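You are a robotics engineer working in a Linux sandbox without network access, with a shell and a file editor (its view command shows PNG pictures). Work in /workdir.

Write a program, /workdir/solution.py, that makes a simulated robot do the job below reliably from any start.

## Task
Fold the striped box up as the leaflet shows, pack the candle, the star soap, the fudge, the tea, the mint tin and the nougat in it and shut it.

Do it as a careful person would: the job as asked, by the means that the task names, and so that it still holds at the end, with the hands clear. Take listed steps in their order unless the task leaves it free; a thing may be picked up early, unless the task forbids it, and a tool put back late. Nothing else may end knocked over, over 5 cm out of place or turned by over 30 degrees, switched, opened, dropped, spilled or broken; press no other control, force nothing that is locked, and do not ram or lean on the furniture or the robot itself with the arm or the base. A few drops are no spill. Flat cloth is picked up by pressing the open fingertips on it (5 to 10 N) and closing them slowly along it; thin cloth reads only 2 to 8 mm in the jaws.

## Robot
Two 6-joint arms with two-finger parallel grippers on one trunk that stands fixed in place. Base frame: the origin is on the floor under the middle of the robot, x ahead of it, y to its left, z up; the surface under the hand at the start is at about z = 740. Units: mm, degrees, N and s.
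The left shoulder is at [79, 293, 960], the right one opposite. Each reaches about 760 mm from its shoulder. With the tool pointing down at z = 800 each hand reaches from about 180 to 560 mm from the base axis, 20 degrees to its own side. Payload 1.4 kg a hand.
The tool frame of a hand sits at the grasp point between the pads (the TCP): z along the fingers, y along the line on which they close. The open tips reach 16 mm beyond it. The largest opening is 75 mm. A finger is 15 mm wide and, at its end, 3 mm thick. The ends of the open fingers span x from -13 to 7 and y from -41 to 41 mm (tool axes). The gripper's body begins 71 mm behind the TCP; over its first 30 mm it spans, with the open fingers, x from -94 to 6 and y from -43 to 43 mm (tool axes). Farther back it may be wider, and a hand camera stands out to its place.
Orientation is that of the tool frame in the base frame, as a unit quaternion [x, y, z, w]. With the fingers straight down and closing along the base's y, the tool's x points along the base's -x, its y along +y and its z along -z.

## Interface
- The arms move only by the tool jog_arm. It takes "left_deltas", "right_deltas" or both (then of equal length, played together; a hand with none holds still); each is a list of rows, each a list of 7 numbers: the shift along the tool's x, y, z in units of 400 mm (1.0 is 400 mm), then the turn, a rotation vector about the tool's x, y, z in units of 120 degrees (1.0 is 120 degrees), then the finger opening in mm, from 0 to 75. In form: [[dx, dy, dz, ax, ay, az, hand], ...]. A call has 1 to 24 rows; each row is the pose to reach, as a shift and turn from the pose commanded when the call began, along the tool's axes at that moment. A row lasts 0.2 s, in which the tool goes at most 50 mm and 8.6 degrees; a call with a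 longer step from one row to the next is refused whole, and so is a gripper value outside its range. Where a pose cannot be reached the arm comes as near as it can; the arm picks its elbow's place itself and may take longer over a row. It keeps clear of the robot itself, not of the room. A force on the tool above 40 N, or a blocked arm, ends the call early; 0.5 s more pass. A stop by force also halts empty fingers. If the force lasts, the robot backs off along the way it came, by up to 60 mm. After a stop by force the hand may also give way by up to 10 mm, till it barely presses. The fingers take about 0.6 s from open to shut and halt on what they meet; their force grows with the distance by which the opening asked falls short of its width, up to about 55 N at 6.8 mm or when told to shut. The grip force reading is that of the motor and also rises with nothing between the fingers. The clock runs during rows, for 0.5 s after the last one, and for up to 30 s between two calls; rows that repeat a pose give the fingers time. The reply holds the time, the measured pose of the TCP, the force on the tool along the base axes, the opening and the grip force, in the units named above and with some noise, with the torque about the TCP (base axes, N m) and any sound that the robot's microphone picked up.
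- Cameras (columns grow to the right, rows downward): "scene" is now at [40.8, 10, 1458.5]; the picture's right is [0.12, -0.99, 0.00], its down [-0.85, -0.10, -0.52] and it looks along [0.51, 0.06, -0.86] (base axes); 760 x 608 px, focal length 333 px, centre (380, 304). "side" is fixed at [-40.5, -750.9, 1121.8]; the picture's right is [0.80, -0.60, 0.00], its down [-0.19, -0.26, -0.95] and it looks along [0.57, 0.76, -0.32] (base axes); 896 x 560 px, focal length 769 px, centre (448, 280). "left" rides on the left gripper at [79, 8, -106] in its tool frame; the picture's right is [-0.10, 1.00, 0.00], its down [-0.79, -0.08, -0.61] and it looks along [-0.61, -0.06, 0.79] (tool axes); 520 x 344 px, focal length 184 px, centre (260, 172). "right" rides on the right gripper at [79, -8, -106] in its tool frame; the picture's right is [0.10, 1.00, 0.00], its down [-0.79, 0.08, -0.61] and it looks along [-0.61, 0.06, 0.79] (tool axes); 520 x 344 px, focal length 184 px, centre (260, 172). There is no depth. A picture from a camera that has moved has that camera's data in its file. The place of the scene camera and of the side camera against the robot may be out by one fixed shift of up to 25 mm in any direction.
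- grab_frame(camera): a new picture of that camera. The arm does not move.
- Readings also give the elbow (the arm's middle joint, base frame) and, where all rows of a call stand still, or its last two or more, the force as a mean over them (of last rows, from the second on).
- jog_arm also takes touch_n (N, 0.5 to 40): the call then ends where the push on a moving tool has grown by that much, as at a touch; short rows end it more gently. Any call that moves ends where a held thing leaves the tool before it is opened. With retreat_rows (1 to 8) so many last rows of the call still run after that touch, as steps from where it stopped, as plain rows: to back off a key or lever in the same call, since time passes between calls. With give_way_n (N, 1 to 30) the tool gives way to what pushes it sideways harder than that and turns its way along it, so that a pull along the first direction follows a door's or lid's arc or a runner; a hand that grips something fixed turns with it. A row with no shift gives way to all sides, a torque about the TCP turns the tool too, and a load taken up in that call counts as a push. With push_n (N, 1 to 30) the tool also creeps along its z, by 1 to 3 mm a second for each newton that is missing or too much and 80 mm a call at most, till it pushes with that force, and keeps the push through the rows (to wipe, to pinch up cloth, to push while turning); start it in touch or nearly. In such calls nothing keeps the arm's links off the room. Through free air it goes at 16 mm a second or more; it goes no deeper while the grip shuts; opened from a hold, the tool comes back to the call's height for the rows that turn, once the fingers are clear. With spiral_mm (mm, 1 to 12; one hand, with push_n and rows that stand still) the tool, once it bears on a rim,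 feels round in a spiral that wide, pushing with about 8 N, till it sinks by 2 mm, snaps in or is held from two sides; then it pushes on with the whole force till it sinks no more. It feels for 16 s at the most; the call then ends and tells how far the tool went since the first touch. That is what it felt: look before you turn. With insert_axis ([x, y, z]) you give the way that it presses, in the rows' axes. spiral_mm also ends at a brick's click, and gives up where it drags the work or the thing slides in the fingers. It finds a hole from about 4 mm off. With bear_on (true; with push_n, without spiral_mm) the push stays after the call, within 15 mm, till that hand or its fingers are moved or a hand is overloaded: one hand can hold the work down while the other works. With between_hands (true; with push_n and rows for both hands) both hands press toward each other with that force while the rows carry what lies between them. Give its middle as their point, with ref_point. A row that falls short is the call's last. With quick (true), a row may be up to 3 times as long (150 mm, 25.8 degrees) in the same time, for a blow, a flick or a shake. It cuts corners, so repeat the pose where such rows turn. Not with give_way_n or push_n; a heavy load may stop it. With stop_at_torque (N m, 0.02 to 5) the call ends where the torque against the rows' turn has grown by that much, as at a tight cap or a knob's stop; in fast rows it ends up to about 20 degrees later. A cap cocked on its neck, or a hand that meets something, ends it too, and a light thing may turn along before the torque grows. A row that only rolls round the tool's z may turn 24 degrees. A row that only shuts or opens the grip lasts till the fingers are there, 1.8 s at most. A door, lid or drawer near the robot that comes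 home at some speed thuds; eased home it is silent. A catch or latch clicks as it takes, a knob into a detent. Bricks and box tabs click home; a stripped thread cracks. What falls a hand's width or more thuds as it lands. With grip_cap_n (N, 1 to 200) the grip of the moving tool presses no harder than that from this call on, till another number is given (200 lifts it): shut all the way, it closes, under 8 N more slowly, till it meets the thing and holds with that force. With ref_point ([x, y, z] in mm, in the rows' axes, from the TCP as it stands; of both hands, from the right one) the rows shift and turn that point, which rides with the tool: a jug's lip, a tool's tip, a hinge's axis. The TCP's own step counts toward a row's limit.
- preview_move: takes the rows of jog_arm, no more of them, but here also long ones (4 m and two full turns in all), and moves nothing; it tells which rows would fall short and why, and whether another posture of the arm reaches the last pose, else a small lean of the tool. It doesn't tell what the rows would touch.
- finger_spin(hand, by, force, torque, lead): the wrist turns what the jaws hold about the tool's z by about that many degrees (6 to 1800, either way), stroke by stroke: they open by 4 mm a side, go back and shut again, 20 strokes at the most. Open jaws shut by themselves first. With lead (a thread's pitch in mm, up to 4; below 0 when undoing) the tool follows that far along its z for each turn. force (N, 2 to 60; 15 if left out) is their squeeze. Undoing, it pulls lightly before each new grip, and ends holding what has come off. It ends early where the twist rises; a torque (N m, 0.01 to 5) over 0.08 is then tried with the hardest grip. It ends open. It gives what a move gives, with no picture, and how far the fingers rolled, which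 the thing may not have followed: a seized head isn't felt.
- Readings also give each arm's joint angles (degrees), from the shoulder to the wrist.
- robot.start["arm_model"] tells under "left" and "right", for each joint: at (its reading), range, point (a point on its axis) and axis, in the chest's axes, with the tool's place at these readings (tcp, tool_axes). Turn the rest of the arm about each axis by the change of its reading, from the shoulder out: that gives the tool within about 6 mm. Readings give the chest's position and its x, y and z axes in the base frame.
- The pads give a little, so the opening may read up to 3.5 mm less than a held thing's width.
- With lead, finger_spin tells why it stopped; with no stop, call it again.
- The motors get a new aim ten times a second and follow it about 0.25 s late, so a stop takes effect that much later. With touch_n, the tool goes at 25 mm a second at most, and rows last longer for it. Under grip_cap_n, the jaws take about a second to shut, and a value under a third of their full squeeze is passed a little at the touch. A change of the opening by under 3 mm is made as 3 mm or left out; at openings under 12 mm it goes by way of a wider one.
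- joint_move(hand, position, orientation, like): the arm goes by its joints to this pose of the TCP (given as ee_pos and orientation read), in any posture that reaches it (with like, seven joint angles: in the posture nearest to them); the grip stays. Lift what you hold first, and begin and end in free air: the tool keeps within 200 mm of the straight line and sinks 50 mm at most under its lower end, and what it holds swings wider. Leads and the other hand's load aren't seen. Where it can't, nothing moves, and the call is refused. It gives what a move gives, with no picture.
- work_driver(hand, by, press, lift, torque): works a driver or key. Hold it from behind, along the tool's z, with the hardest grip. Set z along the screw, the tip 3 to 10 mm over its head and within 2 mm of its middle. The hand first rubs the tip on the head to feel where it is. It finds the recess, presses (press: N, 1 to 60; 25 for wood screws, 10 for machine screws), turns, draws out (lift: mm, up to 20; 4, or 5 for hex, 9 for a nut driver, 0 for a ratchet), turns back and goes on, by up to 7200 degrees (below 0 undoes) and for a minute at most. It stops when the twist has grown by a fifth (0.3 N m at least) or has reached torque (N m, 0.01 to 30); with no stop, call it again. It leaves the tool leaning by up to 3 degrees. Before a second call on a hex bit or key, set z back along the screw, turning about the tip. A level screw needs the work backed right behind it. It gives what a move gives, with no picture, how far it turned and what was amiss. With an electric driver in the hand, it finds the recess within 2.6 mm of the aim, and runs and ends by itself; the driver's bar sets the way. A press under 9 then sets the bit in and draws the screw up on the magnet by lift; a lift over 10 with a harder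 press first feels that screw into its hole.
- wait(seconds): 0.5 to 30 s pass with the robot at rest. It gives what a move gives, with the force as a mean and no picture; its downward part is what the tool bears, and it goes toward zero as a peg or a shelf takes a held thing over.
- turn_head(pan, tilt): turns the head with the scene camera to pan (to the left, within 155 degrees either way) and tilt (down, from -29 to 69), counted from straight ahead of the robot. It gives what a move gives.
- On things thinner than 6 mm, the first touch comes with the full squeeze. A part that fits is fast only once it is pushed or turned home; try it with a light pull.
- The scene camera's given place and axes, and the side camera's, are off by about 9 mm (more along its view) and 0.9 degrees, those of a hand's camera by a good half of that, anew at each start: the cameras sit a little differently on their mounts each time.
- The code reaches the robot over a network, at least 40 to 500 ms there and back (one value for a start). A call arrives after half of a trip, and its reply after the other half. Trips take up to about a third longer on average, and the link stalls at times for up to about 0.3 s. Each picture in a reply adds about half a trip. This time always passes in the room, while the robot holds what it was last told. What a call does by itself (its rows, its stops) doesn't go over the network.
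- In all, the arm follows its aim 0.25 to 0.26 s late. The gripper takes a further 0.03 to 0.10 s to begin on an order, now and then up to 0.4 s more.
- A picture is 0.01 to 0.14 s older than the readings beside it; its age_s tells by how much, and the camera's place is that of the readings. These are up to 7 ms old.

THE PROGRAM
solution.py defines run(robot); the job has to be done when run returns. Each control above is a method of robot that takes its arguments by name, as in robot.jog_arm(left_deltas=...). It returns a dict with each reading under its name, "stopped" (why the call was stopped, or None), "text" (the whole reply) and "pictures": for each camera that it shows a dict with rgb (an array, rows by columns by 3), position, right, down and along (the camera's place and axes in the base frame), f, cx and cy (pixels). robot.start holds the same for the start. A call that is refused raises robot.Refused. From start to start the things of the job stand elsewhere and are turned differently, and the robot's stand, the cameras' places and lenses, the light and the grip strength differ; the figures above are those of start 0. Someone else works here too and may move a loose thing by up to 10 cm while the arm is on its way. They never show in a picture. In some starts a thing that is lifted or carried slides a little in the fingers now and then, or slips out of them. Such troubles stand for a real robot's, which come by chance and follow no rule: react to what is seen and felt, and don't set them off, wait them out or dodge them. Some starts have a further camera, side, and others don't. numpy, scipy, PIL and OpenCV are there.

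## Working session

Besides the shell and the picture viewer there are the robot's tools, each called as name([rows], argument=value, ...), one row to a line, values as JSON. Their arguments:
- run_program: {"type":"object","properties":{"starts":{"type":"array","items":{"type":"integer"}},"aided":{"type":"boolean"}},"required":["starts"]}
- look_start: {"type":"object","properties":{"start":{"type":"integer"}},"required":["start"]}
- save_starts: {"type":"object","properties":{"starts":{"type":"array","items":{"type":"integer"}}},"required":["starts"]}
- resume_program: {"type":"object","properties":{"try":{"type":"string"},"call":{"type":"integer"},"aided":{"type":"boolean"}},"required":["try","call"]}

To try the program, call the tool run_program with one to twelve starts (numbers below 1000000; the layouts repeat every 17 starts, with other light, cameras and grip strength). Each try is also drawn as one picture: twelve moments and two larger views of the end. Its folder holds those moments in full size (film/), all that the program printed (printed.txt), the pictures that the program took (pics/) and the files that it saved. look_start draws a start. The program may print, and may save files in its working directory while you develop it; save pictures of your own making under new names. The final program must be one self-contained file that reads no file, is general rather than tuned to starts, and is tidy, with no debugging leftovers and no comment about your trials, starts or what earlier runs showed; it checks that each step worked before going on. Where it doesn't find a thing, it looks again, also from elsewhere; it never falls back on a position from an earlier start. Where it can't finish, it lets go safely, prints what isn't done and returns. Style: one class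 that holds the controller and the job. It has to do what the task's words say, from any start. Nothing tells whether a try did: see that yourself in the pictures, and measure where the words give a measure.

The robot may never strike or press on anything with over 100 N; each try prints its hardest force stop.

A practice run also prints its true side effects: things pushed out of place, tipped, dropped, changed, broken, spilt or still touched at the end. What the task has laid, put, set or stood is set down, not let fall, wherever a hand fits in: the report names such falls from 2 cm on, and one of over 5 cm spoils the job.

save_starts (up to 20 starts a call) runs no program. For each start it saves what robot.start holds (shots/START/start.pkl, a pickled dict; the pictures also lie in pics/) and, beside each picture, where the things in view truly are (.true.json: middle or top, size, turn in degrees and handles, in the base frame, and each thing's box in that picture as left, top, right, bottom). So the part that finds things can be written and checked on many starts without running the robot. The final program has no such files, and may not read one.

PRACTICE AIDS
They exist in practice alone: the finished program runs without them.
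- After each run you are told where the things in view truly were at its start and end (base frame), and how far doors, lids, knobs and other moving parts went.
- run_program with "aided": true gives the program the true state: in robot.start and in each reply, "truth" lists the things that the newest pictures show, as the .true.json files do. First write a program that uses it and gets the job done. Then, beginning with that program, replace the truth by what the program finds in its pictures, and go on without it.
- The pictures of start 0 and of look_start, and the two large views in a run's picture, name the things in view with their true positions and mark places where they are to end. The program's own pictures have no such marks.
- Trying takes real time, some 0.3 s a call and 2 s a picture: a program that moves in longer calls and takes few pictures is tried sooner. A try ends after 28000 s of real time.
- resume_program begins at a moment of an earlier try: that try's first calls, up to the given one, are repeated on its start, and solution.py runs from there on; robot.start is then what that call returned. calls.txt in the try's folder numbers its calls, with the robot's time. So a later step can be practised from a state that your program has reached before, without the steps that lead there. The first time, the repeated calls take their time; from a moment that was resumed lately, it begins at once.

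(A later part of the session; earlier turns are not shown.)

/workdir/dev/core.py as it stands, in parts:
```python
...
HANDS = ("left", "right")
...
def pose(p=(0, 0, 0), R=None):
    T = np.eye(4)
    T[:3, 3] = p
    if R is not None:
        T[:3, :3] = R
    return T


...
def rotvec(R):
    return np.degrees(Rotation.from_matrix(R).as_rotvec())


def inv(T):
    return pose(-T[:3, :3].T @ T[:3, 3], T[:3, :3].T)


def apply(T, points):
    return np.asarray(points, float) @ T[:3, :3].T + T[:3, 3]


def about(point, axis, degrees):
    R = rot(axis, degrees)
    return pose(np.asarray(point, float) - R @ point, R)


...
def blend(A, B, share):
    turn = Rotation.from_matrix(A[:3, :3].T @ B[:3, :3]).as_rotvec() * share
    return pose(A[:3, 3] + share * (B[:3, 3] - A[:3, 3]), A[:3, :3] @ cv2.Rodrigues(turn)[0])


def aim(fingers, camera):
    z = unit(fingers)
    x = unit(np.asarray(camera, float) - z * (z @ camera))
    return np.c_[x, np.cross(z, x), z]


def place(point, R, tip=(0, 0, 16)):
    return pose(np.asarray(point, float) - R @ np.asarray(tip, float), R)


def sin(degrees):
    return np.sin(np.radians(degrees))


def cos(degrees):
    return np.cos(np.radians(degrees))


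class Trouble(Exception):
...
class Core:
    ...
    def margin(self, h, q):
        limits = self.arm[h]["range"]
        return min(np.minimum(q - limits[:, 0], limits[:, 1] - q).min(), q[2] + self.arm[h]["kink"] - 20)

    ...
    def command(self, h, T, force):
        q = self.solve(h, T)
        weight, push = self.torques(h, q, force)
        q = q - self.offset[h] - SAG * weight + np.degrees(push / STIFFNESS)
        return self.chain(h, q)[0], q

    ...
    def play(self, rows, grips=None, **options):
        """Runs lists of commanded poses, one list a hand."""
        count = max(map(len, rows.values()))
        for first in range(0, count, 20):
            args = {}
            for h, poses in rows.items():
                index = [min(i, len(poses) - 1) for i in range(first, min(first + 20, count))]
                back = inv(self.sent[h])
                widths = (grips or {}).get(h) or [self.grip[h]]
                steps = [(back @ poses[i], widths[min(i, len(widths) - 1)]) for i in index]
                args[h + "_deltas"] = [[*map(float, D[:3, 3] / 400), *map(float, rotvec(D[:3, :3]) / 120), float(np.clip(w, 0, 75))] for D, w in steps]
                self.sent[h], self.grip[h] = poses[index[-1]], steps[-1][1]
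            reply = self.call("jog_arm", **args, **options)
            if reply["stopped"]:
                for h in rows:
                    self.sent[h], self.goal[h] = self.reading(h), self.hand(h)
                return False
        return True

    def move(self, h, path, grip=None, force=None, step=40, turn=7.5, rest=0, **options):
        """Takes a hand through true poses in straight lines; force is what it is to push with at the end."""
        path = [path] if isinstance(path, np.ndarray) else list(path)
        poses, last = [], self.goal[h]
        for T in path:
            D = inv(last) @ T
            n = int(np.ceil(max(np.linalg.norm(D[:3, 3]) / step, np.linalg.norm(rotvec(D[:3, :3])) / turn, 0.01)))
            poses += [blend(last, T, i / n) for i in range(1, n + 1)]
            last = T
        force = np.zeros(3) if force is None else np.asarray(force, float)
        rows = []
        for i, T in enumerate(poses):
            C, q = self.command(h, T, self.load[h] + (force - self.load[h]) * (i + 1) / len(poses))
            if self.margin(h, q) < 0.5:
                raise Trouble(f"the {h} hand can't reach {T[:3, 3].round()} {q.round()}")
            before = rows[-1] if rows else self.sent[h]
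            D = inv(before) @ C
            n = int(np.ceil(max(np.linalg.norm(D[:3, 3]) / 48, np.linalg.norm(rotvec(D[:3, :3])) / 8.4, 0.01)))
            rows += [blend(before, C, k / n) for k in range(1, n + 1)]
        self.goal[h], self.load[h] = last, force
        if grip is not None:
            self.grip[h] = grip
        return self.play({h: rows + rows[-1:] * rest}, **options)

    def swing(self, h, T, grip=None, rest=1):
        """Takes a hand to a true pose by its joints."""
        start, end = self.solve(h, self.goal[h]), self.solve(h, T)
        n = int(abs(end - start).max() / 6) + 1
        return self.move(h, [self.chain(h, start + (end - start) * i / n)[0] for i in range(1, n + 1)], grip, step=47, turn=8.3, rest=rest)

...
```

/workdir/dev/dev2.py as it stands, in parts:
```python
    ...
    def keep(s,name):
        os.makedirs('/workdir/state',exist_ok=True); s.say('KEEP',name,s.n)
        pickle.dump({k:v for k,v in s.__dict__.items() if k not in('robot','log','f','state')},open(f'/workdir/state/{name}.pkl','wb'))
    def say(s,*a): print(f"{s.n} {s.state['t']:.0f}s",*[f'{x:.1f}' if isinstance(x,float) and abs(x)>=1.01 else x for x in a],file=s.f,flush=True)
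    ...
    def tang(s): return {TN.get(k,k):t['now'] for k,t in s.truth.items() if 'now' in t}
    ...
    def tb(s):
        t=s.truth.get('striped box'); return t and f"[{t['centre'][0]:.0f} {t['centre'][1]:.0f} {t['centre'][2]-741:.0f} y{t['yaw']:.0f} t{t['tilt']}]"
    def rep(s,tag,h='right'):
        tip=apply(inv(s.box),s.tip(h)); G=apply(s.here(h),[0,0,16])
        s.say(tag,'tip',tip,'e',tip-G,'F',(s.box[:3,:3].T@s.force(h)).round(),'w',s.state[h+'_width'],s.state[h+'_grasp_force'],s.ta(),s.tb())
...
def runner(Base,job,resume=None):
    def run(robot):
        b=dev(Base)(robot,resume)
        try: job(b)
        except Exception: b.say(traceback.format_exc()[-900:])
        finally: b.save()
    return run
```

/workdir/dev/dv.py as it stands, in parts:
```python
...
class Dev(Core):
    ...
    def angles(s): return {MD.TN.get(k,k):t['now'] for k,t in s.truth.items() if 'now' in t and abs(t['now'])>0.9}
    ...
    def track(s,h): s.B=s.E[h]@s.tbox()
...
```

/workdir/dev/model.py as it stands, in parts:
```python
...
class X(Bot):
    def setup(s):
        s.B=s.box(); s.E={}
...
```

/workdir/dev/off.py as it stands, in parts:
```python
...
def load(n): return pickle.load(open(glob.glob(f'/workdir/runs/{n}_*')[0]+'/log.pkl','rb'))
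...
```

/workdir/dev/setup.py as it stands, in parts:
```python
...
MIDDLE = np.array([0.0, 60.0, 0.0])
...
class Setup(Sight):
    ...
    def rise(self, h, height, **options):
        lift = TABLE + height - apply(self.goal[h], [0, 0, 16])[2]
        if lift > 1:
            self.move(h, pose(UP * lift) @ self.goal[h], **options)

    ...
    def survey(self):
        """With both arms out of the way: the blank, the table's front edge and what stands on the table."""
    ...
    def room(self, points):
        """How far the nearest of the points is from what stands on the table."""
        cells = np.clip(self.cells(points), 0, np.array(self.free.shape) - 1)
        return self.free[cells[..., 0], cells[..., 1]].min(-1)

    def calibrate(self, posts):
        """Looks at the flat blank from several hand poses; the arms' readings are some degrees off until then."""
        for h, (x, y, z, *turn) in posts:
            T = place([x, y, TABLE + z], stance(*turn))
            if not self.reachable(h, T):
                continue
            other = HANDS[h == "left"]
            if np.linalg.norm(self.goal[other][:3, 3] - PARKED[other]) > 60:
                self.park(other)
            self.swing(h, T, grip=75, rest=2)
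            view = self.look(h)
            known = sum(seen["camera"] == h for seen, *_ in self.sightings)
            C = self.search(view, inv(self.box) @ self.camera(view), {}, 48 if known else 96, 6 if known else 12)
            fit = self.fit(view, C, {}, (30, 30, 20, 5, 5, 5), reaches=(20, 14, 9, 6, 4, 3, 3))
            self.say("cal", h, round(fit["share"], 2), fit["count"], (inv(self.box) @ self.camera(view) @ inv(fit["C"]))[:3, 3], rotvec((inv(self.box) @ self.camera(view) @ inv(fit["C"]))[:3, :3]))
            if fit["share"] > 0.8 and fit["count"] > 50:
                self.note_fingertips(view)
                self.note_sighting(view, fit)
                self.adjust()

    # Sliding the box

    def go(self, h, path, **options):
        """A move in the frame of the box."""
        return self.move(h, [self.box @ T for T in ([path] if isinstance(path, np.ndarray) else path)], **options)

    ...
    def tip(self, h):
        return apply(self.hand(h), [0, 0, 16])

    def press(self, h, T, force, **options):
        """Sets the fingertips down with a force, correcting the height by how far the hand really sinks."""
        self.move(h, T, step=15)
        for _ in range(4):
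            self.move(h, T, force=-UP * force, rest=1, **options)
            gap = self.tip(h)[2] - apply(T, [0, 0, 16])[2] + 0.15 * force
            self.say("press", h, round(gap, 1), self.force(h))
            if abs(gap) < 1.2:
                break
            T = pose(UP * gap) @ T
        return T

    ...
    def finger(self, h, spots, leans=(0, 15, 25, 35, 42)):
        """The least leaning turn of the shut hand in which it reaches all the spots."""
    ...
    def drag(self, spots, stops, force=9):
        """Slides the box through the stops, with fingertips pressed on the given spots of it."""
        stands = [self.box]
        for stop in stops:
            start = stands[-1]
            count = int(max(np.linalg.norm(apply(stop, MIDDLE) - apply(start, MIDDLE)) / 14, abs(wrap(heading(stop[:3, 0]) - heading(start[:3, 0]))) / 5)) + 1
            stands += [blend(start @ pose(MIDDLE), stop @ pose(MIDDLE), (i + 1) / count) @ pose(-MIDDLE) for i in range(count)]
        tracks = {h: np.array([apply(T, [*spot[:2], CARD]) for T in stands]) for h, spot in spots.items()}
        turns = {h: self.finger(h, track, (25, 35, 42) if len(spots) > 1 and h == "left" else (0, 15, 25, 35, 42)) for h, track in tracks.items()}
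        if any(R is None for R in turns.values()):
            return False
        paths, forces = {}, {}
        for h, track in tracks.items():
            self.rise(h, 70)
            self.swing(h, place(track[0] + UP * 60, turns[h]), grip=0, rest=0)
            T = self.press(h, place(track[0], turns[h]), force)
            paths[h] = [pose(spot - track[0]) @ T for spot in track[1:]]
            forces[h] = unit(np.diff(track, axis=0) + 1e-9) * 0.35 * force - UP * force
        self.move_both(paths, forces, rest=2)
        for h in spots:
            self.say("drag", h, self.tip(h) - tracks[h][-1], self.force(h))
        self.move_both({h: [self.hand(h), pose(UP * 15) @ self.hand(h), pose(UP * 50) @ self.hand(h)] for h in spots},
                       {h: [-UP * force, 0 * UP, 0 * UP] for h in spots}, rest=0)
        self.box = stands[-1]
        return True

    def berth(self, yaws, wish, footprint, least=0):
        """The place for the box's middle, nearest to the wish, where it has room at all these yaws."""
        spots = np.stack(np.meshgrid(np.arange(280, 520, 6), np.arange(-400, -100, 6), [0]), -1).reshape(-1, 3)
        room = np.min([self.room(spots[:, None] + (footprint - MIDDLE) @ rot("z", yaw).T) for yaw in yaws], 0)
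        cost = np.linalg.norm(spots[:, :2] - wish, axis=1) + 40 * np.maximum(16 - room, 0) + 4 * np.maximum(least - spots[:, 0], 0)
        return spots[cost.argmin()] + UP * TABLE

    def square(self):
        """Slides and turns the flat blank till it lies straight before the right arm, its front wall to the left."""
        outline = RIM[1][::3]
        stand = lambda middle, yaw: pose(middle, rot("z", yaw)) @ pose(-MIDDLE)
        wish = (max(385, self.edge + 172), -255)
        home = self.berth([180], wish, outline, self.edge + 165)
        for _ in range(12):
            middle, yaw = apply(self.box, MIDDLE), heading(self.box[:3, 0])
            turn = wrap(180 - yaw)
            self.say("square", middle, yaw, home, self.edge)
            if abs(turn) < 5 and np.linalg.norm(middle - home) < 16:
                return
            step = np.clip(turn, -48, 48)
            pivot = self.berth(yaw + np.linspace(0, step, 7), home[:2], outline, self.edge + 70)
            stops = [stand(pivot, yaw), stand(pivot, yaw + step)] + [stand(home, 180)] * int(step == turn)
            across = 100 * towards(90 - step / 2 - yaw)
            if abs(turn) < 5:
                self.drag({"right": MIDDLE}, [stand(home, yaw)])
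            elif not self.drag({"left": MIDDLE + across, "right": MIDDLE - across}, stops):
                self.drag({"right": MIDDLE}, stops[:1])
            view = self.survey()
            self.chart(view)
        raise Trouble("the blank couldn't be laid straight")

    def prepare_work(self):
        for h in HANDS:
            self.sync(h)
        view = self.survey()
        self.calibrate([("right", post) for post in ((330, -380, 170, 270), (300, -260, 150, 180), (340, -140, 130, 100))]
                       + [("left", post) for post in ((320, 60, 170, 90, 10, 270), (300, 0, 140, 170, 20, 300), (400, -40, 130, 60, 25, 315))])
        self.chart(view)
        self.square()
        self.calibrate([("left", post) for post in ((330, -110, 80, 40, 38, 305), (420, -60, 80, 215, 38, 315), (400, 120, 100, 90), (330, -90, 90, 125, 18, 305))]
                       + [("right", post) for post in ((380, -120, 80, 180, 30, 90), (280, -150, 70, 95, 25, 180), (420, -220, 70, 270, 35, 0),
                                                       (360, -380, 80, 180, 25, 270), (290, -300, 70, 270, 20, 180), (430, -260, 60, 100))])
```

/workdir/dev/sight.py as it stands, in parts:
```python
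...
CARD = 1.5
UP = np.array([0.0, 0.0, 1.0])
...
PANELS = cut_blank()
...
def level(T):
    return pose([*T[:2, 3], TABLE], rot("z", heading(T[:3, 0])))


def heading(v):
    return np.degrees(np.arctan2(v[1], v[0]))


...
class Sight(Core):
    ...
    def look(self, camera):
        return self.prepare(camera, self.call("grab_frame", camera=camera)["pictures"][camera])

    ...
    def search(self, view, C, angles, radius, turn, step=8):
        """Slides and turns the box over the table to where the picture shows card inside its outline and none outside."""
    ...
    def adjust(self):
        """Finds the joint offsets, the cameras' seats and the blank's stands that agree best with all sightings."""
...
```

```bash
cd /workdir; for r in runs/020*; do echo $r; cut -c1-220 $r/log.txt; done
```

```text
runs/020_start12
8 17s cal right 0.95 157 [17.7 20.5 -5.4] [1.  2.4 2.3]
10 24s cal right 0.98 192 [ 0.6  6.  -0.4] [-0.8  1.7  0.2]
12 31s cal right 0.94 112 [ 6.2 -2.6 -1. ] [-0.3 -0.3 -0. ]
16 45s cal left 0.98 161 [ 0.6  6.3 -3.5] [-0.3  0.5 -0.7]
18 53s cal left 0.97 209 [-0.1 -1.8 -1. ] [-0.3 -0.6  0.2]
20 63s cal left 0.92 127 [ 0.3  0.  -1.2] [-0.1  0.1 -0. ]
20 63s square [ 331.5 -250.4  740. ] 171.5 [ 382. -256.  740.] 207.0
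23 72s press left 1.7 [-1.2  1.4 12.3]
24 73s press left 0.3 [ 0.1 -0.2 10.8]
27 78s press right 1.1 [ 3.  -0.1 12.9]
28 80s drag left [8.7 0.7 0.6] [ 1.  -2.8  5.2]
28 80s drag right [-5.5  2.  -0.6] [-3.7 -1.4  4.8]
35 94s square [ 375.  -256.7  740. ] 172.0 [ 382. -256.  740.] 207.0
39 110s press left 0.3 [-3.7  2.8 15.2]
42 116s press right 0.7 [-1.4 -0.1  8.5]
43 118s drag left [ 6.6 -1.7  0.9] [ 1.6 -3.4  3.9]
43 118s drag right [-3.3  3.  -0.8] [-1.9 -0.8  5.1]
50 131s square [ 380.3 -257.2  740. ] 172.6 [ 382. -256.  740.] 207.0
54 146s press left 0.7 [-1.7  1.4 11.5]
57 151s press right 0.9 [-2.8 -0.3  5.5]
58 153s drag left [7.8 0.1 0.9] [ 0.8 -1.1  5.1]
58 153s drag right [ 0.   3.1 -0. ] [-3.1 -0.3  1.9]
65 166s square [ 380.7 -256.6  740. ] 173.5 [ 382. -256.  740.] 207.0
69 180s press left 0.5 [-2.3  5.4 12.1]
72 185s press right 0.7 [ 4.  -0.3 10.1]
73 187s drag left [9.2 0.5 0.6] [ 2.  -3.6  5.5]
73 187s drag right [-2.7  1.9 -0.3] [-4.6 -1.4  5.1]
80 201s square [ 382.2 -256.4  740. ] 174.0 [ 382. -256.  740.] 207.0
84 215s press left 0.2 [-4.9  4.5 13.7]
87 220s press right 0.6 [-0.6  0.4  7.7]
88 222s drag left [7.9 2.3 1.1] [ 0.5 -0.5  3.4]
88 222s drag right [-2.9  2.1 -0.3] [ 0.3 -2.   4.9]
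95 236s square [ 383.  -256.2  740. ] 174.6 [ 382. -256.  740.] 207.0
99 250s press left 0.6 [-1.   1.4 11.5]
102 256s press right 0.4 [ 3.4 -1.2 10.5]
103 258s drag left [ 6.4 -0.5  0.3] [ 1.2 -0.8  5.4]
103 258s drag right [ 2.2  0.8 -0.2] [ 0.2 -2.1  3.8]
110 271s square [ 383.3 -256.2  740. ] 175.0 [ 382. -256.  740.] 207.0
113 281s cal left 0.97 173 [-0.  -0.1  2. ] [0.3 0.  0.3]
116 294s cal left 0.93 111 [-0.7 -2.8 -1.8] [-0.1 -0.4 -0. ]
119 309s cal left 1.0 40 [-4.3 -6.3  4.7] [0.2 1.2 1.2]
121 313s cal left 0.93 212 [-1.1  1.4  0.9] [ 0.2 -0.3 -0.1]
125 331s cal right 0.99 105 [-2.3  1.2 -0.4] [-0.3 -0.7 -0.2]
127 345s cal right 1.0 132 [ 2.2 -0.9 -0.2] [ 0.2 -0.6  0.1]
130 362s cal right 0.98 125 [-1.6 -0.4 -0.2] [-0.4 -0.7  0.3]
132 373s cal right 0.97 123 [ 0.5  4.6 -1.3] [ 0.3 -0.1 -0.1]
134 389s cal right 0.98 118 [ 1.8 -0.1  0.2] [-0.4 -0.4 -0.1]
137 405s cal right 0.99 133 [-0.8  3.7 -1.3] [ 0.4 -0.2 -0.3]
137 405s [ -0.2  -1.4   1.7   0.4   0.4  -0.6   5.6   0.3  -3.   -0.2   0.    0.5  -1.1  -1.4   1.2   2.   -1.3   1.8  -2.4  -1.2  -2.9   0.4   0.3   0.7   9.4  35.8 -11.5   0.7   0.7   0.6] [ 382.9 -197.4  740. ] 174.7 
137 405s Traceback (most recent call last):
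  File "/workdir/dev/dev2.py", line 40, in run
    try: job(b)
         ~~~^^^
  File "solution.py", line 5, in job
    b.prepare_work(); b.say(b.errors,b.box[:3,3],heading(b.box[:3,0]),b.tb()); b.keep(f"cal{b.truth['striped box']['box'][0]}")
                                                                                            ~~~~~~~~~~~~~~~~~~~~~~^^^^^^^
KeyError: 'box'

runs/020_start14
8 17s cal right 1.0 161 [-0.5  8.1  2.2] [ 0.5 -4.2 -3. ]
10 24s cal right 1.0 168 [-1.7  3.5  1.5] [ 0.5 -0.5  0.4]
12 30s cal right 0.95 108 [1.3 0.4 0.3] [ 0.3  0.1 -0.1]
16 44s cal left 0.97 171 [ 20.4 -12.4 -13.2] [-0.8 -4.  -0.3]
18 52s cal left 0.98 181 [1.  0.8 1.3] [-0.9 -1.5  0.6]
20 62s cal left 0.94 169 [1.2 3.1 0.1] [ 0.3  0.5 -0.2]
20 62s square [ 333.1 -191.3  740. ] 141.7 [ 394. -256.  740.] 225.0
23 72s press left 1.6 [-1.5  0.5 11.9]
24 73s press left 0.2 [-0.3 -0.6 11.5]
27 78s press right 1.4 [-2.  -0.7 11.7]
28 80s press right 0.2 [ 0.2 -1.7  9.2]
29 84s drag left [8.8 0.6 0.7] [ 0.1 -0.4  5.7]
29 84s drag right [-0.4  2.8  0. ] [-2.5 -0.2  3.7]
36 98s square [ 371.  -251.1  740. ] 157.2 [ 394. -256.  740.] 225.0
40 111s press left 1.3 [ 0.6 -0.9 12.7]
41 112s press left -0.0 [-2.8  2.1 10. ]
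44 118s press right 1.8 [0.1 0.4 5.4]
45 119s press right 0.2 [ 0.8 -0.1  2.9]
46 122s drag left [8.8 0.3 1.2] [ 2.4 -4.3  3.9]
46 122s drag right [1.4 2.2 0.4] [-0.8 -1.3  2.3]
53 136s square [ 381.6 -257.1  740. ] 162.4 [ 394. -256.  740.] 225.0
57 150s press left 0.2 [-2.7  1.2 14.4]
60 155s press right 1.4 [0.5 0.8 6.6]
61 156s press right 0.1 [-2.5  0.1  4.7]
62 158s drag left [10.3 -1.5  0.6] [-0.1 -0.1  5.2]
62 158s drag right [0.5 1.9 0.1] [-1.9 -1.3  5.2]
69 172s square [ 386.4 -258.5  740. ] 166.1 [ 394. -256.  740.] 225.0
73 186s press left 0.7 [-0.6 -0.2 11.7]
76 191s press right 0.9 [-0.8 -0.8 11.8]
77 194s drag left [10.4 -1.6  0.6] [ 1.4 -2.5  5.9]
77 194s drag right [-3.   1.9 -0. ] [-4.  -0.7  4. ]
84 207s square [ 390.4 -258.4  740. ] 168.8 [ 394. -256.  740.] 225.0
88 221s press left 0.4 [-2.4  0.7 14.3]
91 226s press right 1.3 [-1.6  1.1  6.8]
92 228s press right 0.2 [ 0.5 -0.4  5.4]
93 230s drag left [11.6 -1.6  0.8] [ 1.3 -1.4  4.6]
93 230s drag right [-2.4  2.4  0.1] [-4.8 -0.5  3.7]
100 244s square [ 393.4 -257.5  740. ] 170.2 [ 394. -256.  740.] 225.0
104 257s press left 0.3 [-1.3  0.4 13.8]
107 262s press right 0.7 [-0.3  0.2 10.4]
108 264s drag left [8.7 0.9 0.9] [ 0.8 -1.2  3.9]
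108 264s drag right [-7.2  3.4  0.1] [-4.7 -0.3  5.5]
115 278s square [ 394.  -255.3  740. ] 172.2 [ 394. -256.  740.] 225.0
119 292s press left -0.4 [-4.7  4.3 15.7]
122 297s press right 1.0 [ 0.  -0.8 11.3]
123 299s drag left [8.8 0.4 0.4] [ 0.2 -0.4  5.7]
123 299s drag right [-2.3  1.2  0.2] [-2.9 -0.9  4.2]
130 313s square [ 394.3 -255.5  740. ] 172.9 [ 394. -256.  740.] 225.0
134 327s press left 0.4 [-1.6  0.  13. ]
137 332s press right 1.4 [-0.4 -0.2  4.2]
138 333s press right 0.2 [-1.5  0.   2.8]
139 335s drag left [ 7.3 -0.1  0.5] [-0.9  1.7  5.5]
139 335s drag right [4.  3.6 0.6] [-1.1 -0.4  1.1]
146 349s square [ 393.7 -255.6  740. ] 173.6 [ 394. -256.  740.] 225.0
150 362s press left 0.3 [-2.3  1.2 13.9]
153 368s press right 1.1 [-2.2  1.1  7.5]
154 370s drag left [8.2 0.9 0.8] [ 1.8 -2.7  4.3]
154 370s drag right [-7.   4.1  0.2] [-0.1 -1.2  5.1]
161 383s square [ 394.  -255.5  740. ] 173.7 [ 394. -256.  740.] 225.0
165 398s press left 0.6 [-1.8 -0.3 13.8]
168 403s press right 1.0 [-1.7  1.2 10.7]
169 405s drag left [9.6 2.3 0.4] [ 0.  -1.4  6.5]
169 405s drag right [-2.5  2.3  0.1] [ 0.4 -2.4  5.8]
176 419s square [ 395.1 -256.2  740. ] 174.2 [ 394. -256.  740.] 225.0
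180 432s press left 0.3 [-1.4  0.9 13.4]
183 438s press right 1.6 [-0.2 -0.6  6. ]
184 439s press right -0.0 [-0.2  0.3  5.6]
185 441s drag left [8.2 1.4 0.5] [ 1.2 -1.9  4.6]
185 441s drag right [6.8 2.7 0.5] [ 0.1 -0.7  2.6]
192 454s square [ 395.3 -255.8  740. ] 174.6 [ 394. -256.  740.] 225.0
196 467s press left 0.3 [-1.7  0.7 15.6]
199 472s press right 0.9 [-1.   0.7  8.7]
200 474s drag left [9.2 0.2 0.6] [-0.9  0.6  6.1]
200 474s drag right [-3.3  3.3  0.4] [-0.8 -1.4  5.1]
207 488s Traceback (most recent call last):
  File "/workdir/dev/dev2.py", line 40, in run
    try: job(b)
         ~~~^^^
  File "solution.py", line 5, in job
    b.prepare_work(); b.say(b.errors,b.box[:3,3],heading(b.box[:3,0]),b.tb()); b.keep(f"cal{b.truth['striped box']['box'][0]}")
    ~~~~~~~~~~~~~~^^
  File "/workdir/dev/setup.py", line 207, in prepare_work
    self.square()
    ~~~~~~~~~~~^^
  File "/workdir/dev/setup.py", line 198, in square
    raise Trouble("the blank couldn't be laid straight")
core.Trouble: the blank couldn't be laid straight

runs/020_start3
8 16s cal right 0.96 213 [-34.1  21.1  -6.3] [3.3 2.  0.6]
10 23s cal right 0.99 212 [ 9.1 10.8 -2.2] [ 1.9 -2.5 -0.1]
12 30s cal right 0.98 200 [-1.4  0.1 -2.1] [0.1 0.1 0.2]
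16 43s cal left 0.99 209 [ -9.7  15.9 -26.4] [ 3.1  2.3 -0.4]
18 50s cal left 0.98 219 [-0.5 -0.9 -0.5] [ 0.2 -0.  -0.1]
20 58s cal left 1.0 219 [-1.9 -0.9  1. ] [-0.3  0.4  0.1]
20 58s square [ 445.1 -253.4  740. ] 26.0 [ 442. -256.  740.] 273.0
23 70s press left 0.3 [-1.1 -0.2 14.7]
26 75s press right 2.2 [ 2.7  0.  10.2]
27 76s press right 0.2 [-0.6  0.8  7.6]
28 80s drag left [ 6.3 -3.4  1.7] [ 4.9 -0.3  7.5]
28 80s drag right [-2.8  1.9  1.3] [-5.6 -0.5  5.6]
35 93s square [ 382.4 -275.   740. ] 46.3 [ 442. -256.  740.] 273.0
39 108s press left 1.4 [-2.9  3.9 12.8]
40 109s press left 0.4 [-2.6  3.2 12.3]
43 114s press right 2.3 [ 4.3 -0.2 16.2]
44 115s press right 0.3 [ 2.8 -0.3 10.2]
45 118s drag left [ 4.2 -2.6  2.2] [ 4.9 -1.   6.6]
45 118s drag right [-2.8  1.6  1.3] [-5.2 -0.2  5.5]
52 131s square [ 368.  -272.2  740. ] 74.1 [ 442. -256.  740.] 273.0
56 145s press left 1.7 [-1.7  1.4 15.6]
57 146s press left 0.4 [-1.3  0.5 13.5]
60 151s press right 2.1 [-1.   0.3 15.5]
61 152s press right 0.5 [1.1 0.6 8.5]
62 156s drag left [ 2.9 -3.   2.1] [3.5 0.2 7.2]
62 156s drag right [-1.5  0.   1.2] [-4.5 -0.9  6. ]
69 168s square [ 384.1 -273.5  740. ] 116.6 [ 442. -256.  740.] 273.0
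73 182s press left 1.4 [-1.6  1.3 14.7]
74 183s press left 0.4 [-0.4  1.4 12.1]
77 188s press right 2.4 [ 2.4 -0.8 14.4]
78 189s press right 0.2 [ 3.1 -0.6 10.6]
79 192s drag left [ 3.7 -4.6  2. ] [ 4.5 -0.6  7.3]
79 192s drag right [-3.   1.7  1.4] [-4.5 -0.1  5.1]
86 205s square [ 367.3 -279.3  740. ] 140.2 [ 442. -256.  740.] 273.0
90 218s press left 1.9 [-2.5  1.  16.2]
91 219s press left 0.4 [-4.2  4.3 12.3]
94 224s press right 2.3 [-0.7  0.7 14.3]
95 225s press right 0.4 [ 2.5 -0.9  7.2]
96 229s drag left [ 2.2 -0.5  1.3] [-5.   1.1  9.5]
96 229s drag right [0.8 0.8 1.1] [-4.5 -0.2  5.1]
103 242s square [ 413.6 -265.4  740. ] 155.3 [ 442. -256.  740.] 273.0
107 256s press left 1.6 [-1.6 -0.6 12.6]
108 257s press left 0.2 [-3.9  3.  10.6]
111 261s press right 2.1 [ 2.2 -0.2 12.4]
112 262s press right 0.2 [ 2.7 -0.6 10.2]
113 265s drag left [ 0.7 -0.4  1. ] [-6.5  2.8 10.7]
113 265s drag right [-1.2  0.1  0.8] [-5.1 -0.2  6.2]
120 279s square [ 427.1 -260.6  740. ] 163.2 [ 442. -256.  740.] 273.0
124 292s press left 1.6 [-1.   0.9 12.7]
125 293s press left 0.2 [-2.1  3.8 11.5]
128 298s press right 2.2 [ 2.  -1.3 12. ]
129 299s press right 0.2 [ 2.1 -0.1  8.8]
130 301s drag left [ 3.3 -0.3  1.2] [-5.   2.7  8.5]
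130 301s drag right [-0.  -0.2  1.1] [-4.9 -0.   4.4]
137 314s square [ 432. -259.  740.] 168.6 [ 442. -256.  740.] 273.0
141 328s press left 1.0 [-5.   4.2 13.8]
144 332s press right 1.6 [ 2.3 -1.2 12. ]
145 334s press right 0.3 [ 3.  -1.5 10.6]
146 336s drag left [ 4.4 -2.   1.1] [-4.4  2.   8.6]
146 336s drag right [-5.  -0.8  1. ] [-5.6  0.3  5.6]
153 348s square [ 436.1 -259.2  740. ] 171.5 [ 442. -256.  740.] 273.0
157 362s press left 1.3 [-3.3  4.4 13. ]
158 364s press left 0.4 [-1.8  0.3 12. ]
161 369s press right 2.1 [-3.2  0.6  9.7]
162 370s press right 0.2 [-1.  -0.1  8.5]
163 372s drag left [ 4.9 -1.6  2. ] [-0.7 -0.8  4.7]
163 372s drag right [-6.2 -0.3  1.2] [-6.4 -0.3  6.3]
170 385s square [ 437.9 -258.7  740. ] 173.4 [ 442. -256.  740.] 273.0
174 398s press left 1.4 [-1.6  1.1 13.2]
175 399s press left 0.3 [-3.3  3.9 11. ]
178 404s press right 1.7 [-0.8  0.1 12. ]
179 405s press right 0.5 [0.6 0.4 9.6]
180 407s drag left [ 8.1 -0.2  1.9] [ 1.6 -2.8  4.3]
180 407s drag right [-6.6  2.7  1.5] [-0.2 -2.1  4.9]
187 420s square [ 439.3 -257.9  740. ] 173.7 [ 442. -256.  740.] 273.0
191 433s press left 1.2 [-0.9  0.6 12.9]
192 434s press left 0.4 [-0.9  0.5 12.5]
195 439s press right 1.9 [-0.6 -0.4 10.9]
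196 440s press right 0.3 [ 3.7 -0.6 10.2]
197 442s drag left [7.1 0.9 1.8] [ 1.3 -2.1  4.1]
197 442s drag right [-5.5  2.7  1.3] [-5.  -0.4  4.5]
204 454s square [ 440.2 -256.7  740. ] 174.1 [ 442. -256.  740.] 273.0
208 467s press left 1.6 [-1.3 -0.6 13. ]
209 468s press left 0.3 [-0.6 -0.8 11.1]
212 473s press right 1.8 [-1.6 -0.1  9.5]
213 474s press right 0.4 [ 3.1 -0.9  8.5]
214 475s drag left [8.4 1.7 1.9] [ 1.1 -1.6  3.7]
214 475s drag right [-1.8  3.6  1.5] [-1.8 -0.8  3. ]
221 488s Traceback (most recent call last):
  File "/workdir/dev/dev2.py", line 40, in run
    try: job(b)
         ~~~^^^
  File "solution.py", line 5, in job
    b.prepare_work(); b.say(b.errors,b.box[:3,3],heading(b.box[:3,0]),b.tb()); b.keep(f"cal{b.truth['striped box']['box'][0]}")
    ~~~~~~~~~~~~~~^^
  File "/workdir/dev/setup.py", line 207, in prepare_work
    self.square()
    ~~~~~~~~~~~^^
  File "/workdir/dev/setup.py", line 198, in square
    raise Trouble("the blank couldn't be laid straight")
core.Trouble: the blank couldn't be laid straight
```

```bash
cd /workdir; python3 - <<'E'
import re
s=open('dev/core.py').read()
a=s.index("    def move(self"); b=s.index("    def swing(")
s=s[:a]+'''    def plan(self, h, path, grip=None, force=None, step=40, turn=7.5):
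        """Rows through true poses in straight lines; grip and force (the push, base axes) hold for the end or for each pose."""
        path = [path] if isinstance(path, np.ndarray) and path.ndim == 2 else list(path)
        force = np.zeros(3) if force is None else np.asarray(force, float)
        forces = force if force.ndim == 2 else np.linspace(self.load[h], force, len(path) + 1)[1:]
        gradual = np.ndim(grip) > 0
        grips = grip if gradual else [self.grip[h] if grip is None else grip] * len(path)
        rows, widths = [self.sent[h]], []
        last, push, width = self.goal[h], self.load[h], self.grip[h]
        for T, next_push, next_width in zip(path, forces, grips):
            count = steps(last, T, step, turn)
            for share in np.arange(1, count + 1) / count:
                C, q = self.command(h, blend(last, T, share), push + share * (next_push - push))
                if self.margin(h, q) < 0.5:
                    raise Trouble(f"the {h} hand can't reach {T[:3, 3].round()} {q.round()}")
                parts = steps(rows[-1], C, 48, 8.4)
                rows += [blend(rows[-1], C, k / parts) for k in range(1, parts + 1)]
                widths += [width + share * (next_width - width) if gradual else next_width] * parts
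            last, push, width = T, next_push, next_width
        self.goal[h], self.load[h] = last, push
        return rows[1:], widths

    def move(self, h, path, grip=None, force=None, step=40, turn=7.5, rest=0, **options):
        rows, widths = self.plan(h, path, grip, force, step, turn)
        return self.play({h: rows + rows[-1:] * rest}, {h: widths}, **options)

'''+s[b:]
s=s.replace('''def aim(fingers''','''def steps(A, B, shift, turn):
    D = inv(A) @ B
    return int(np.ceil(max(np.linalg.norm(D[:3, 3]) / shift, np.linalg.norm(rotvec(D[:3, :3])) / turn, 0.01)))


def aim(fingers''').replace("range(0, count, 20)","range(0, count, 24)").replace("first + 20","first + 24")
open('dev/core.py','w').write(s)
s=open('dev/setup.py').read()
a=s.index("            across = 100"); b=s.index("            view = self.survey()\n            self.chart")
s=s[:a]+'''            if abs(turn) < 4:
                self.drag({"right": MIDDLE}, [stand(home, yaw)])
            elif not any(self.drag(dict(zip(HANDS, pair)), stops) for pair in pairs):
                self.drag({"right": MIDDLE}, stops[:1])
'''+s[b:]
s=s.replace("abs(turn) < 5 and","abs(turn) < 4 and")
s=s.replace('''        home = self.berth([180]''','''        pads = [np.r_[np.mean(panel[3], 0), 0] for name, panel in PANELS.items() if name != "top"]
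        pairs = sorted(((a, b) for a in pads for b in pads), key=lambda pair: -np.linalg.norm(pair[0] - pair[1]))
        home = self.berth([180]''')
s=s.replace('''        turns = {h: self.finger(''','''        if len(spots) > 1 and ((tracks["left"] - tracks["right"])[:, 1].min() < 150 or any(
                track[:, 0].min() < self.edge + 25 or self.room(track) < 28 for track in tracks.values())):
            return False
        turns = {h: self.finger(''')
s=s.replace("* 0.35 * force","* 0.3 * force")
s=s.replace('''            self.say("press", h, round(gap, 1), self.force(h))\n''','')
s=s.replace('''        for h in spots:
            self.say("drag", h, self.tip(h) - tracks[h][-1], self.force(h))
''','''        self.say("drag", spots)
''')
s=re.sub(r'            self.say\("cal", h.*\n','',s)
s=s.replace('''                self.adjust()
''','''                self.adjust()
            else:
                self.say("cal skipped", h, fit["share"], fit["count"])
''')
s=s.replace("(400, 120, 100, 90)","(400, 90, 170, 100)")
open('dev/setup.py','w').write(s)
E
cat > dev/fold.py <<'E'
from setup import *


def rest_angle(folded):
    """A crease keeps about this much of the angle that it was folded to."""
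    return 0.6 * max(folded - 12, 0)


def over_fold(wanted):
    return wanted / 0.6 + 12


class Fold(Setup):
    def locate(self, h, free=None, loose=12):
        """Updates the box's place, and the free angles, from a picture."""
        view = self.look(h)
        C = inv(self.box) @ self.camera(view)
        pivot = apply(inv(self.box), self.tip(h)) * [1, 1, 0] if h in HANDS else np.zeros(3)
        spread = (loose, loose, 1, 0.3, 0.3, loose / 4)
        fits = [self.fit(view, C, self.angles, spread, free, pivot, (22, 14, 9, 6, 4, 3, 3))]
        if fits[0]["share"] < 0.85:
            fits.append(self.fit(view, self.search(view, C, self.angles, 40, 9), self.angles, spread, free, pivot))
        fit = max(fits, key=lambda fit: fit["share"])
        moved = C @ inv(fit["C"])
        self.say("  see", h, f"{fit['share']:.2f}", fit["count"], apply(moved, pivot) - pivot, f"{heading(moved[:3, 0]):.1f}",
                 *(f"{k} {self.angles[k]:.0f}>{fit['angles'][k]:.0f}~{fit['sigma'][k]:.0f} ({self.tang().get(k)})" for k in free or {}))
        if fit["share"] < 0.6 or fit["count"] < 25:
            return None
        self.box = level(self.box @ moved)
        self.angles = fit["angles"]
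        return fit

    def stroke(self, h, crease, out, length, camera, start, most, roll=42):
        """One fingertip stands on the card while the other finger takes the panel's edge up and over.

        Returns the angle that the panel was brought to, as the opening tells it."""
        axis, R = np.cross(out, UP), aim(-UP, camera)
        inset = min(69 - length * cos(start), 54)
        foot = crease - out * inset + UP * CARD
        hand = lambda lean, width: about(foot, axis, lean) @ place(foot + out * width / 2, R)
        width = inset + length * cos(start)
        ready = about(foot + out * width / 2, axis, -2) @ hand(0, width) @ pose([0, 0, 0.7])
        opening = min(width + 7, 75)
        self.go(h, pose(UP * (length * sin(start) + 12)) @ ready, grip=opening, grip_cap_n=200)
        down = inv(self.box) @ self.press(h, self.box @ ready, 16)
        lift = down @ inv(ready)
        self.go(h, down, force=-UP * 16, grip=width - 9, rest=4, grip_cap_n=8)
        self.rep("closed")
        if start < 25 and self.state[h + "_width"] < width - 6:
            reached, path, widths = start, [down], [width]
        else:
            leans = np.linspace(0, roll, int(roll / 6.5) + 1)[1:]
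            slopes = np.degrees(np.arcsin(np.minimum(sin(start) + inset / length * sin(leans), max(sin(80), sin(start)))))
            widths = list(inset * cos(leans) + length * cos(slopes))
            path = [lift @ hand(lean, w) for lean, w in zip(leans, widths)]
            self.go(h, path, force=-UP * 16, grip=[w - 6 * (start < 35) for w in widths])
            self.rep("rolled")
            if start > 8 and most > roll + slopes[-1]:
                beyond = most > 90 + roll
                last = inset * sin(most) / sin(most - roll) if beyond else inset * cos(roll) + length * cos(most - roll)
                closing = list(np.linspace(widths[-1], last, int((widths[-1] - last) / 5) + 2)[1:])
                self.go(h, [lift @ hand(roll, w) for w in closing], force=[-UP * 24] * len(closing), grip=closing, rest=2, grip_cap_n=25 if start > 30 else 12)
                self.rep(f"shut {last:.0f}")
                back = closing[-2::-2] + widths[-1:]
                self.go(h, [lift @ hand(roll, w) for w in back], force=-UP * 14, grip=back, grip_cap_n=200)
            reached = most
        self.go(h, path[-2::-1] + [lift @ hand(0, 73)], force=-UP * 8, grip=[min(w + 10, 75) for w in widths[-2::-1]] + [75], grip_cap_n=200)
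        self.go(h, [lift @ pose(UP * 3) @ hand(0, 73), pose(UP * 75) @ hand(0, 73)], force=[0 * UP] * 2, rest=1)
        return reached

    def raise_side(self, end):
        name, out = end + " side", np.array([1.0 if end == "near" else -1.0, 0, 0])
        camera = np.array([0, 1.0, 0])
        self.rise("right", 80)
        self.swing("right", self.box @ place(out * 100 + UP * 80, aim(-UP, camera)), grip=75)
        self.locate("right", {name: 3})
        for _ in range(9):
            start = self.angles[name]
            if start > 84:
                return
            most = 50 if start < 8 else 132 if start < 60 else over_fold(90)
            reached = self.stroke("right", out * 91, out, 52, camera, start, most)
            self.angles[name] = max(start, rest_angle(reached if start > 30 else min(reached, start + 55)))
            self.locate("right", {name: 15})
        raise Trouble(f"the {name} didn't come up")
E
cat > solution.py <<'E'
import sys; sys.path.insert(0,'/workdir/dev')
from dev2 import *
from fold import *
def job(b):
    b.prepare_work(); b.say(b.errors,b.box[:3,3],heading(b.box[:3,0]),b.tb()); b.keep("a")
    b.raise_side('far'); b.keep('b'); b.raise_side('near'); b.keep('c')
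run=runner(Fold,job)
E
```

```text
(no output)
```

run_program(starts=[12], aided=true)

```text
start 12: the program ran to its end; ended at 416 s after 190 calls; force stops 2, the hardest at 53 N; side effects: none; picture: runs/021_start12/film.png
truly, at the start (base frame, mm): striped box middle [349.0, -190.0, 741.0], turned 172.0 degrees; candle middle [415.0, 219.0, 759.0], turned 26.0 degrees; striped box inside top [349.0, -192.0, 742.0], turned 172.0 degrees; star soap middle [479.0, 247.0, 758.0], turned 13.0 degrees; fudge middle [444.0, 144.0, 758.0], turned 109.0 degrees; tea middle [509.0, 170.0, 759.0], turned 28.0 degrees; mint tin middle [474.0, 70.0, 758.0], turned 10.0 degrees; nougat middle [539.0, 96.0, 758.0], turned 116.0 degrees; striped box front wall middle [363.0, -96.0, 741.0], turned to -0.0 degrees (shut 90.0, open 0.0); striped box wall top middle [367.0, -68.0, 741.0], turned to -0.0 degrees (shut 90.0, open 0.0); striped box inner wall middle [371.0, -40.0, 741.0], turned to -0.0 degrees (shut 90.0, open 0.0); striped box right front ear middle [248.0, -78.0, 741.0], turned to -0.0 degrees (shut 90.0, open 0.0); striped box right side middle [233.0, -173.0, 741.0], turned to -0.0 degrees (shut 90.0, open 0.0); treats board middle [477.0, 157.0, 744.0], turned 22.0 degrees; striped box left front ear middle [479.0, -112.0, 741.0], turned to -0.0 degrees (shut 90.0, open 0.0); striped box left side middle [465.0, -207.0, 741.0], turned to -0.0 degrees (shut 90.0, open 0.0)
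truly, at the end (base frame, mm): striped box middle [343.0, -195.0, 741.0], turned -175.0 degrees; candle middle [415.0, 219.0, 759.0], turned 26.0 degrees; striped box inside top [343.0, -197.0, 742.0], turned -175.0 degrees; star soap middle [479.0, 247.0, 758.0], turned 13.0 degrees; fudge middle [444.0, 144.0, 758.0], turned 109.0 degrees; tea middle [509.0, 170.0, 759.0], turned 28.0 degrees; mint tin middle [474.0, 70.0, 758.0], turned 10.0 degrees; nougat middle [539.0, 96.0, 758.0], turned 116.0 degrees; striped box right side middle [226.0, -206.0, 741.0], turned to 0.4 degrees (shut 90.0, open 0.0); striped box right front ear middle [218.0, -110.0, 741.0], turned to 0.4 degrees (shut 90.0, open 0.0); striped box right back ear middle [236.0, -301.0, 741.0], turned to 0.5 degrees (shut 90.0, open 0.0); striped box front wall middle [334.0, -100.0, 741.0], turned to 0.4 degrees (shut 90.0, open 0.0); striped box back wall middle [352.0, -291.0, 741.0], turned to 0.0 degrees (shut 90.0, open 0.0); treats board middle [477.0, 157.0, 744.0], turned 22.0 degrees; striped box left side middle [434.0, -187.0, 767.0], turned to 87.9 degrees (shut 90.0, open 0.0); striped box wall top middle [331.0, -72.0, 741.0], turned to -0.2 degrees (shut 90.0, open 0.0)
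truly, parts that move: striped box front wall turns from 90 (shut) to 0 (open) degrees: -0 at the start, -0 to 0.5 on the way, 0.4 at the end; striped box wall top turns from 90 (shut) to 0 (open) degrees: -0 at the start, -0.2 to -0 on the way, -0.2 at the end; striped box inner wall turns from 90 (shut) to 0 (open) degrees: -0 at the start, -0.1 to 0.2 on the way, -0.1 at the end; striped box right front ear turns from 90 (shut) to 0 (open) degrees: -0 at the start, -0 to 0.4 on the way, 0.4 at the end; striped box right side turns from 90 (shut) to 0 (open) degrees: -0 at the start, -0 to 0.4 on the way, 0.4 at the end; striped box left front ear turns from 90 (shut) to 0 (open) degrees: -0 at the start, -32.1 to 0.1 on the way, -27.5 at the end; striped box left side turns from 90 (shut) to 0 (open) degrees: -0 at the start, -0 to 153.6 on the way, 87.9 at the end; striped box back wall turns from 90 (shut) to 0 (open) degrees: -0 at the start, -0 to 0.1 on the way, 0 at the end
```

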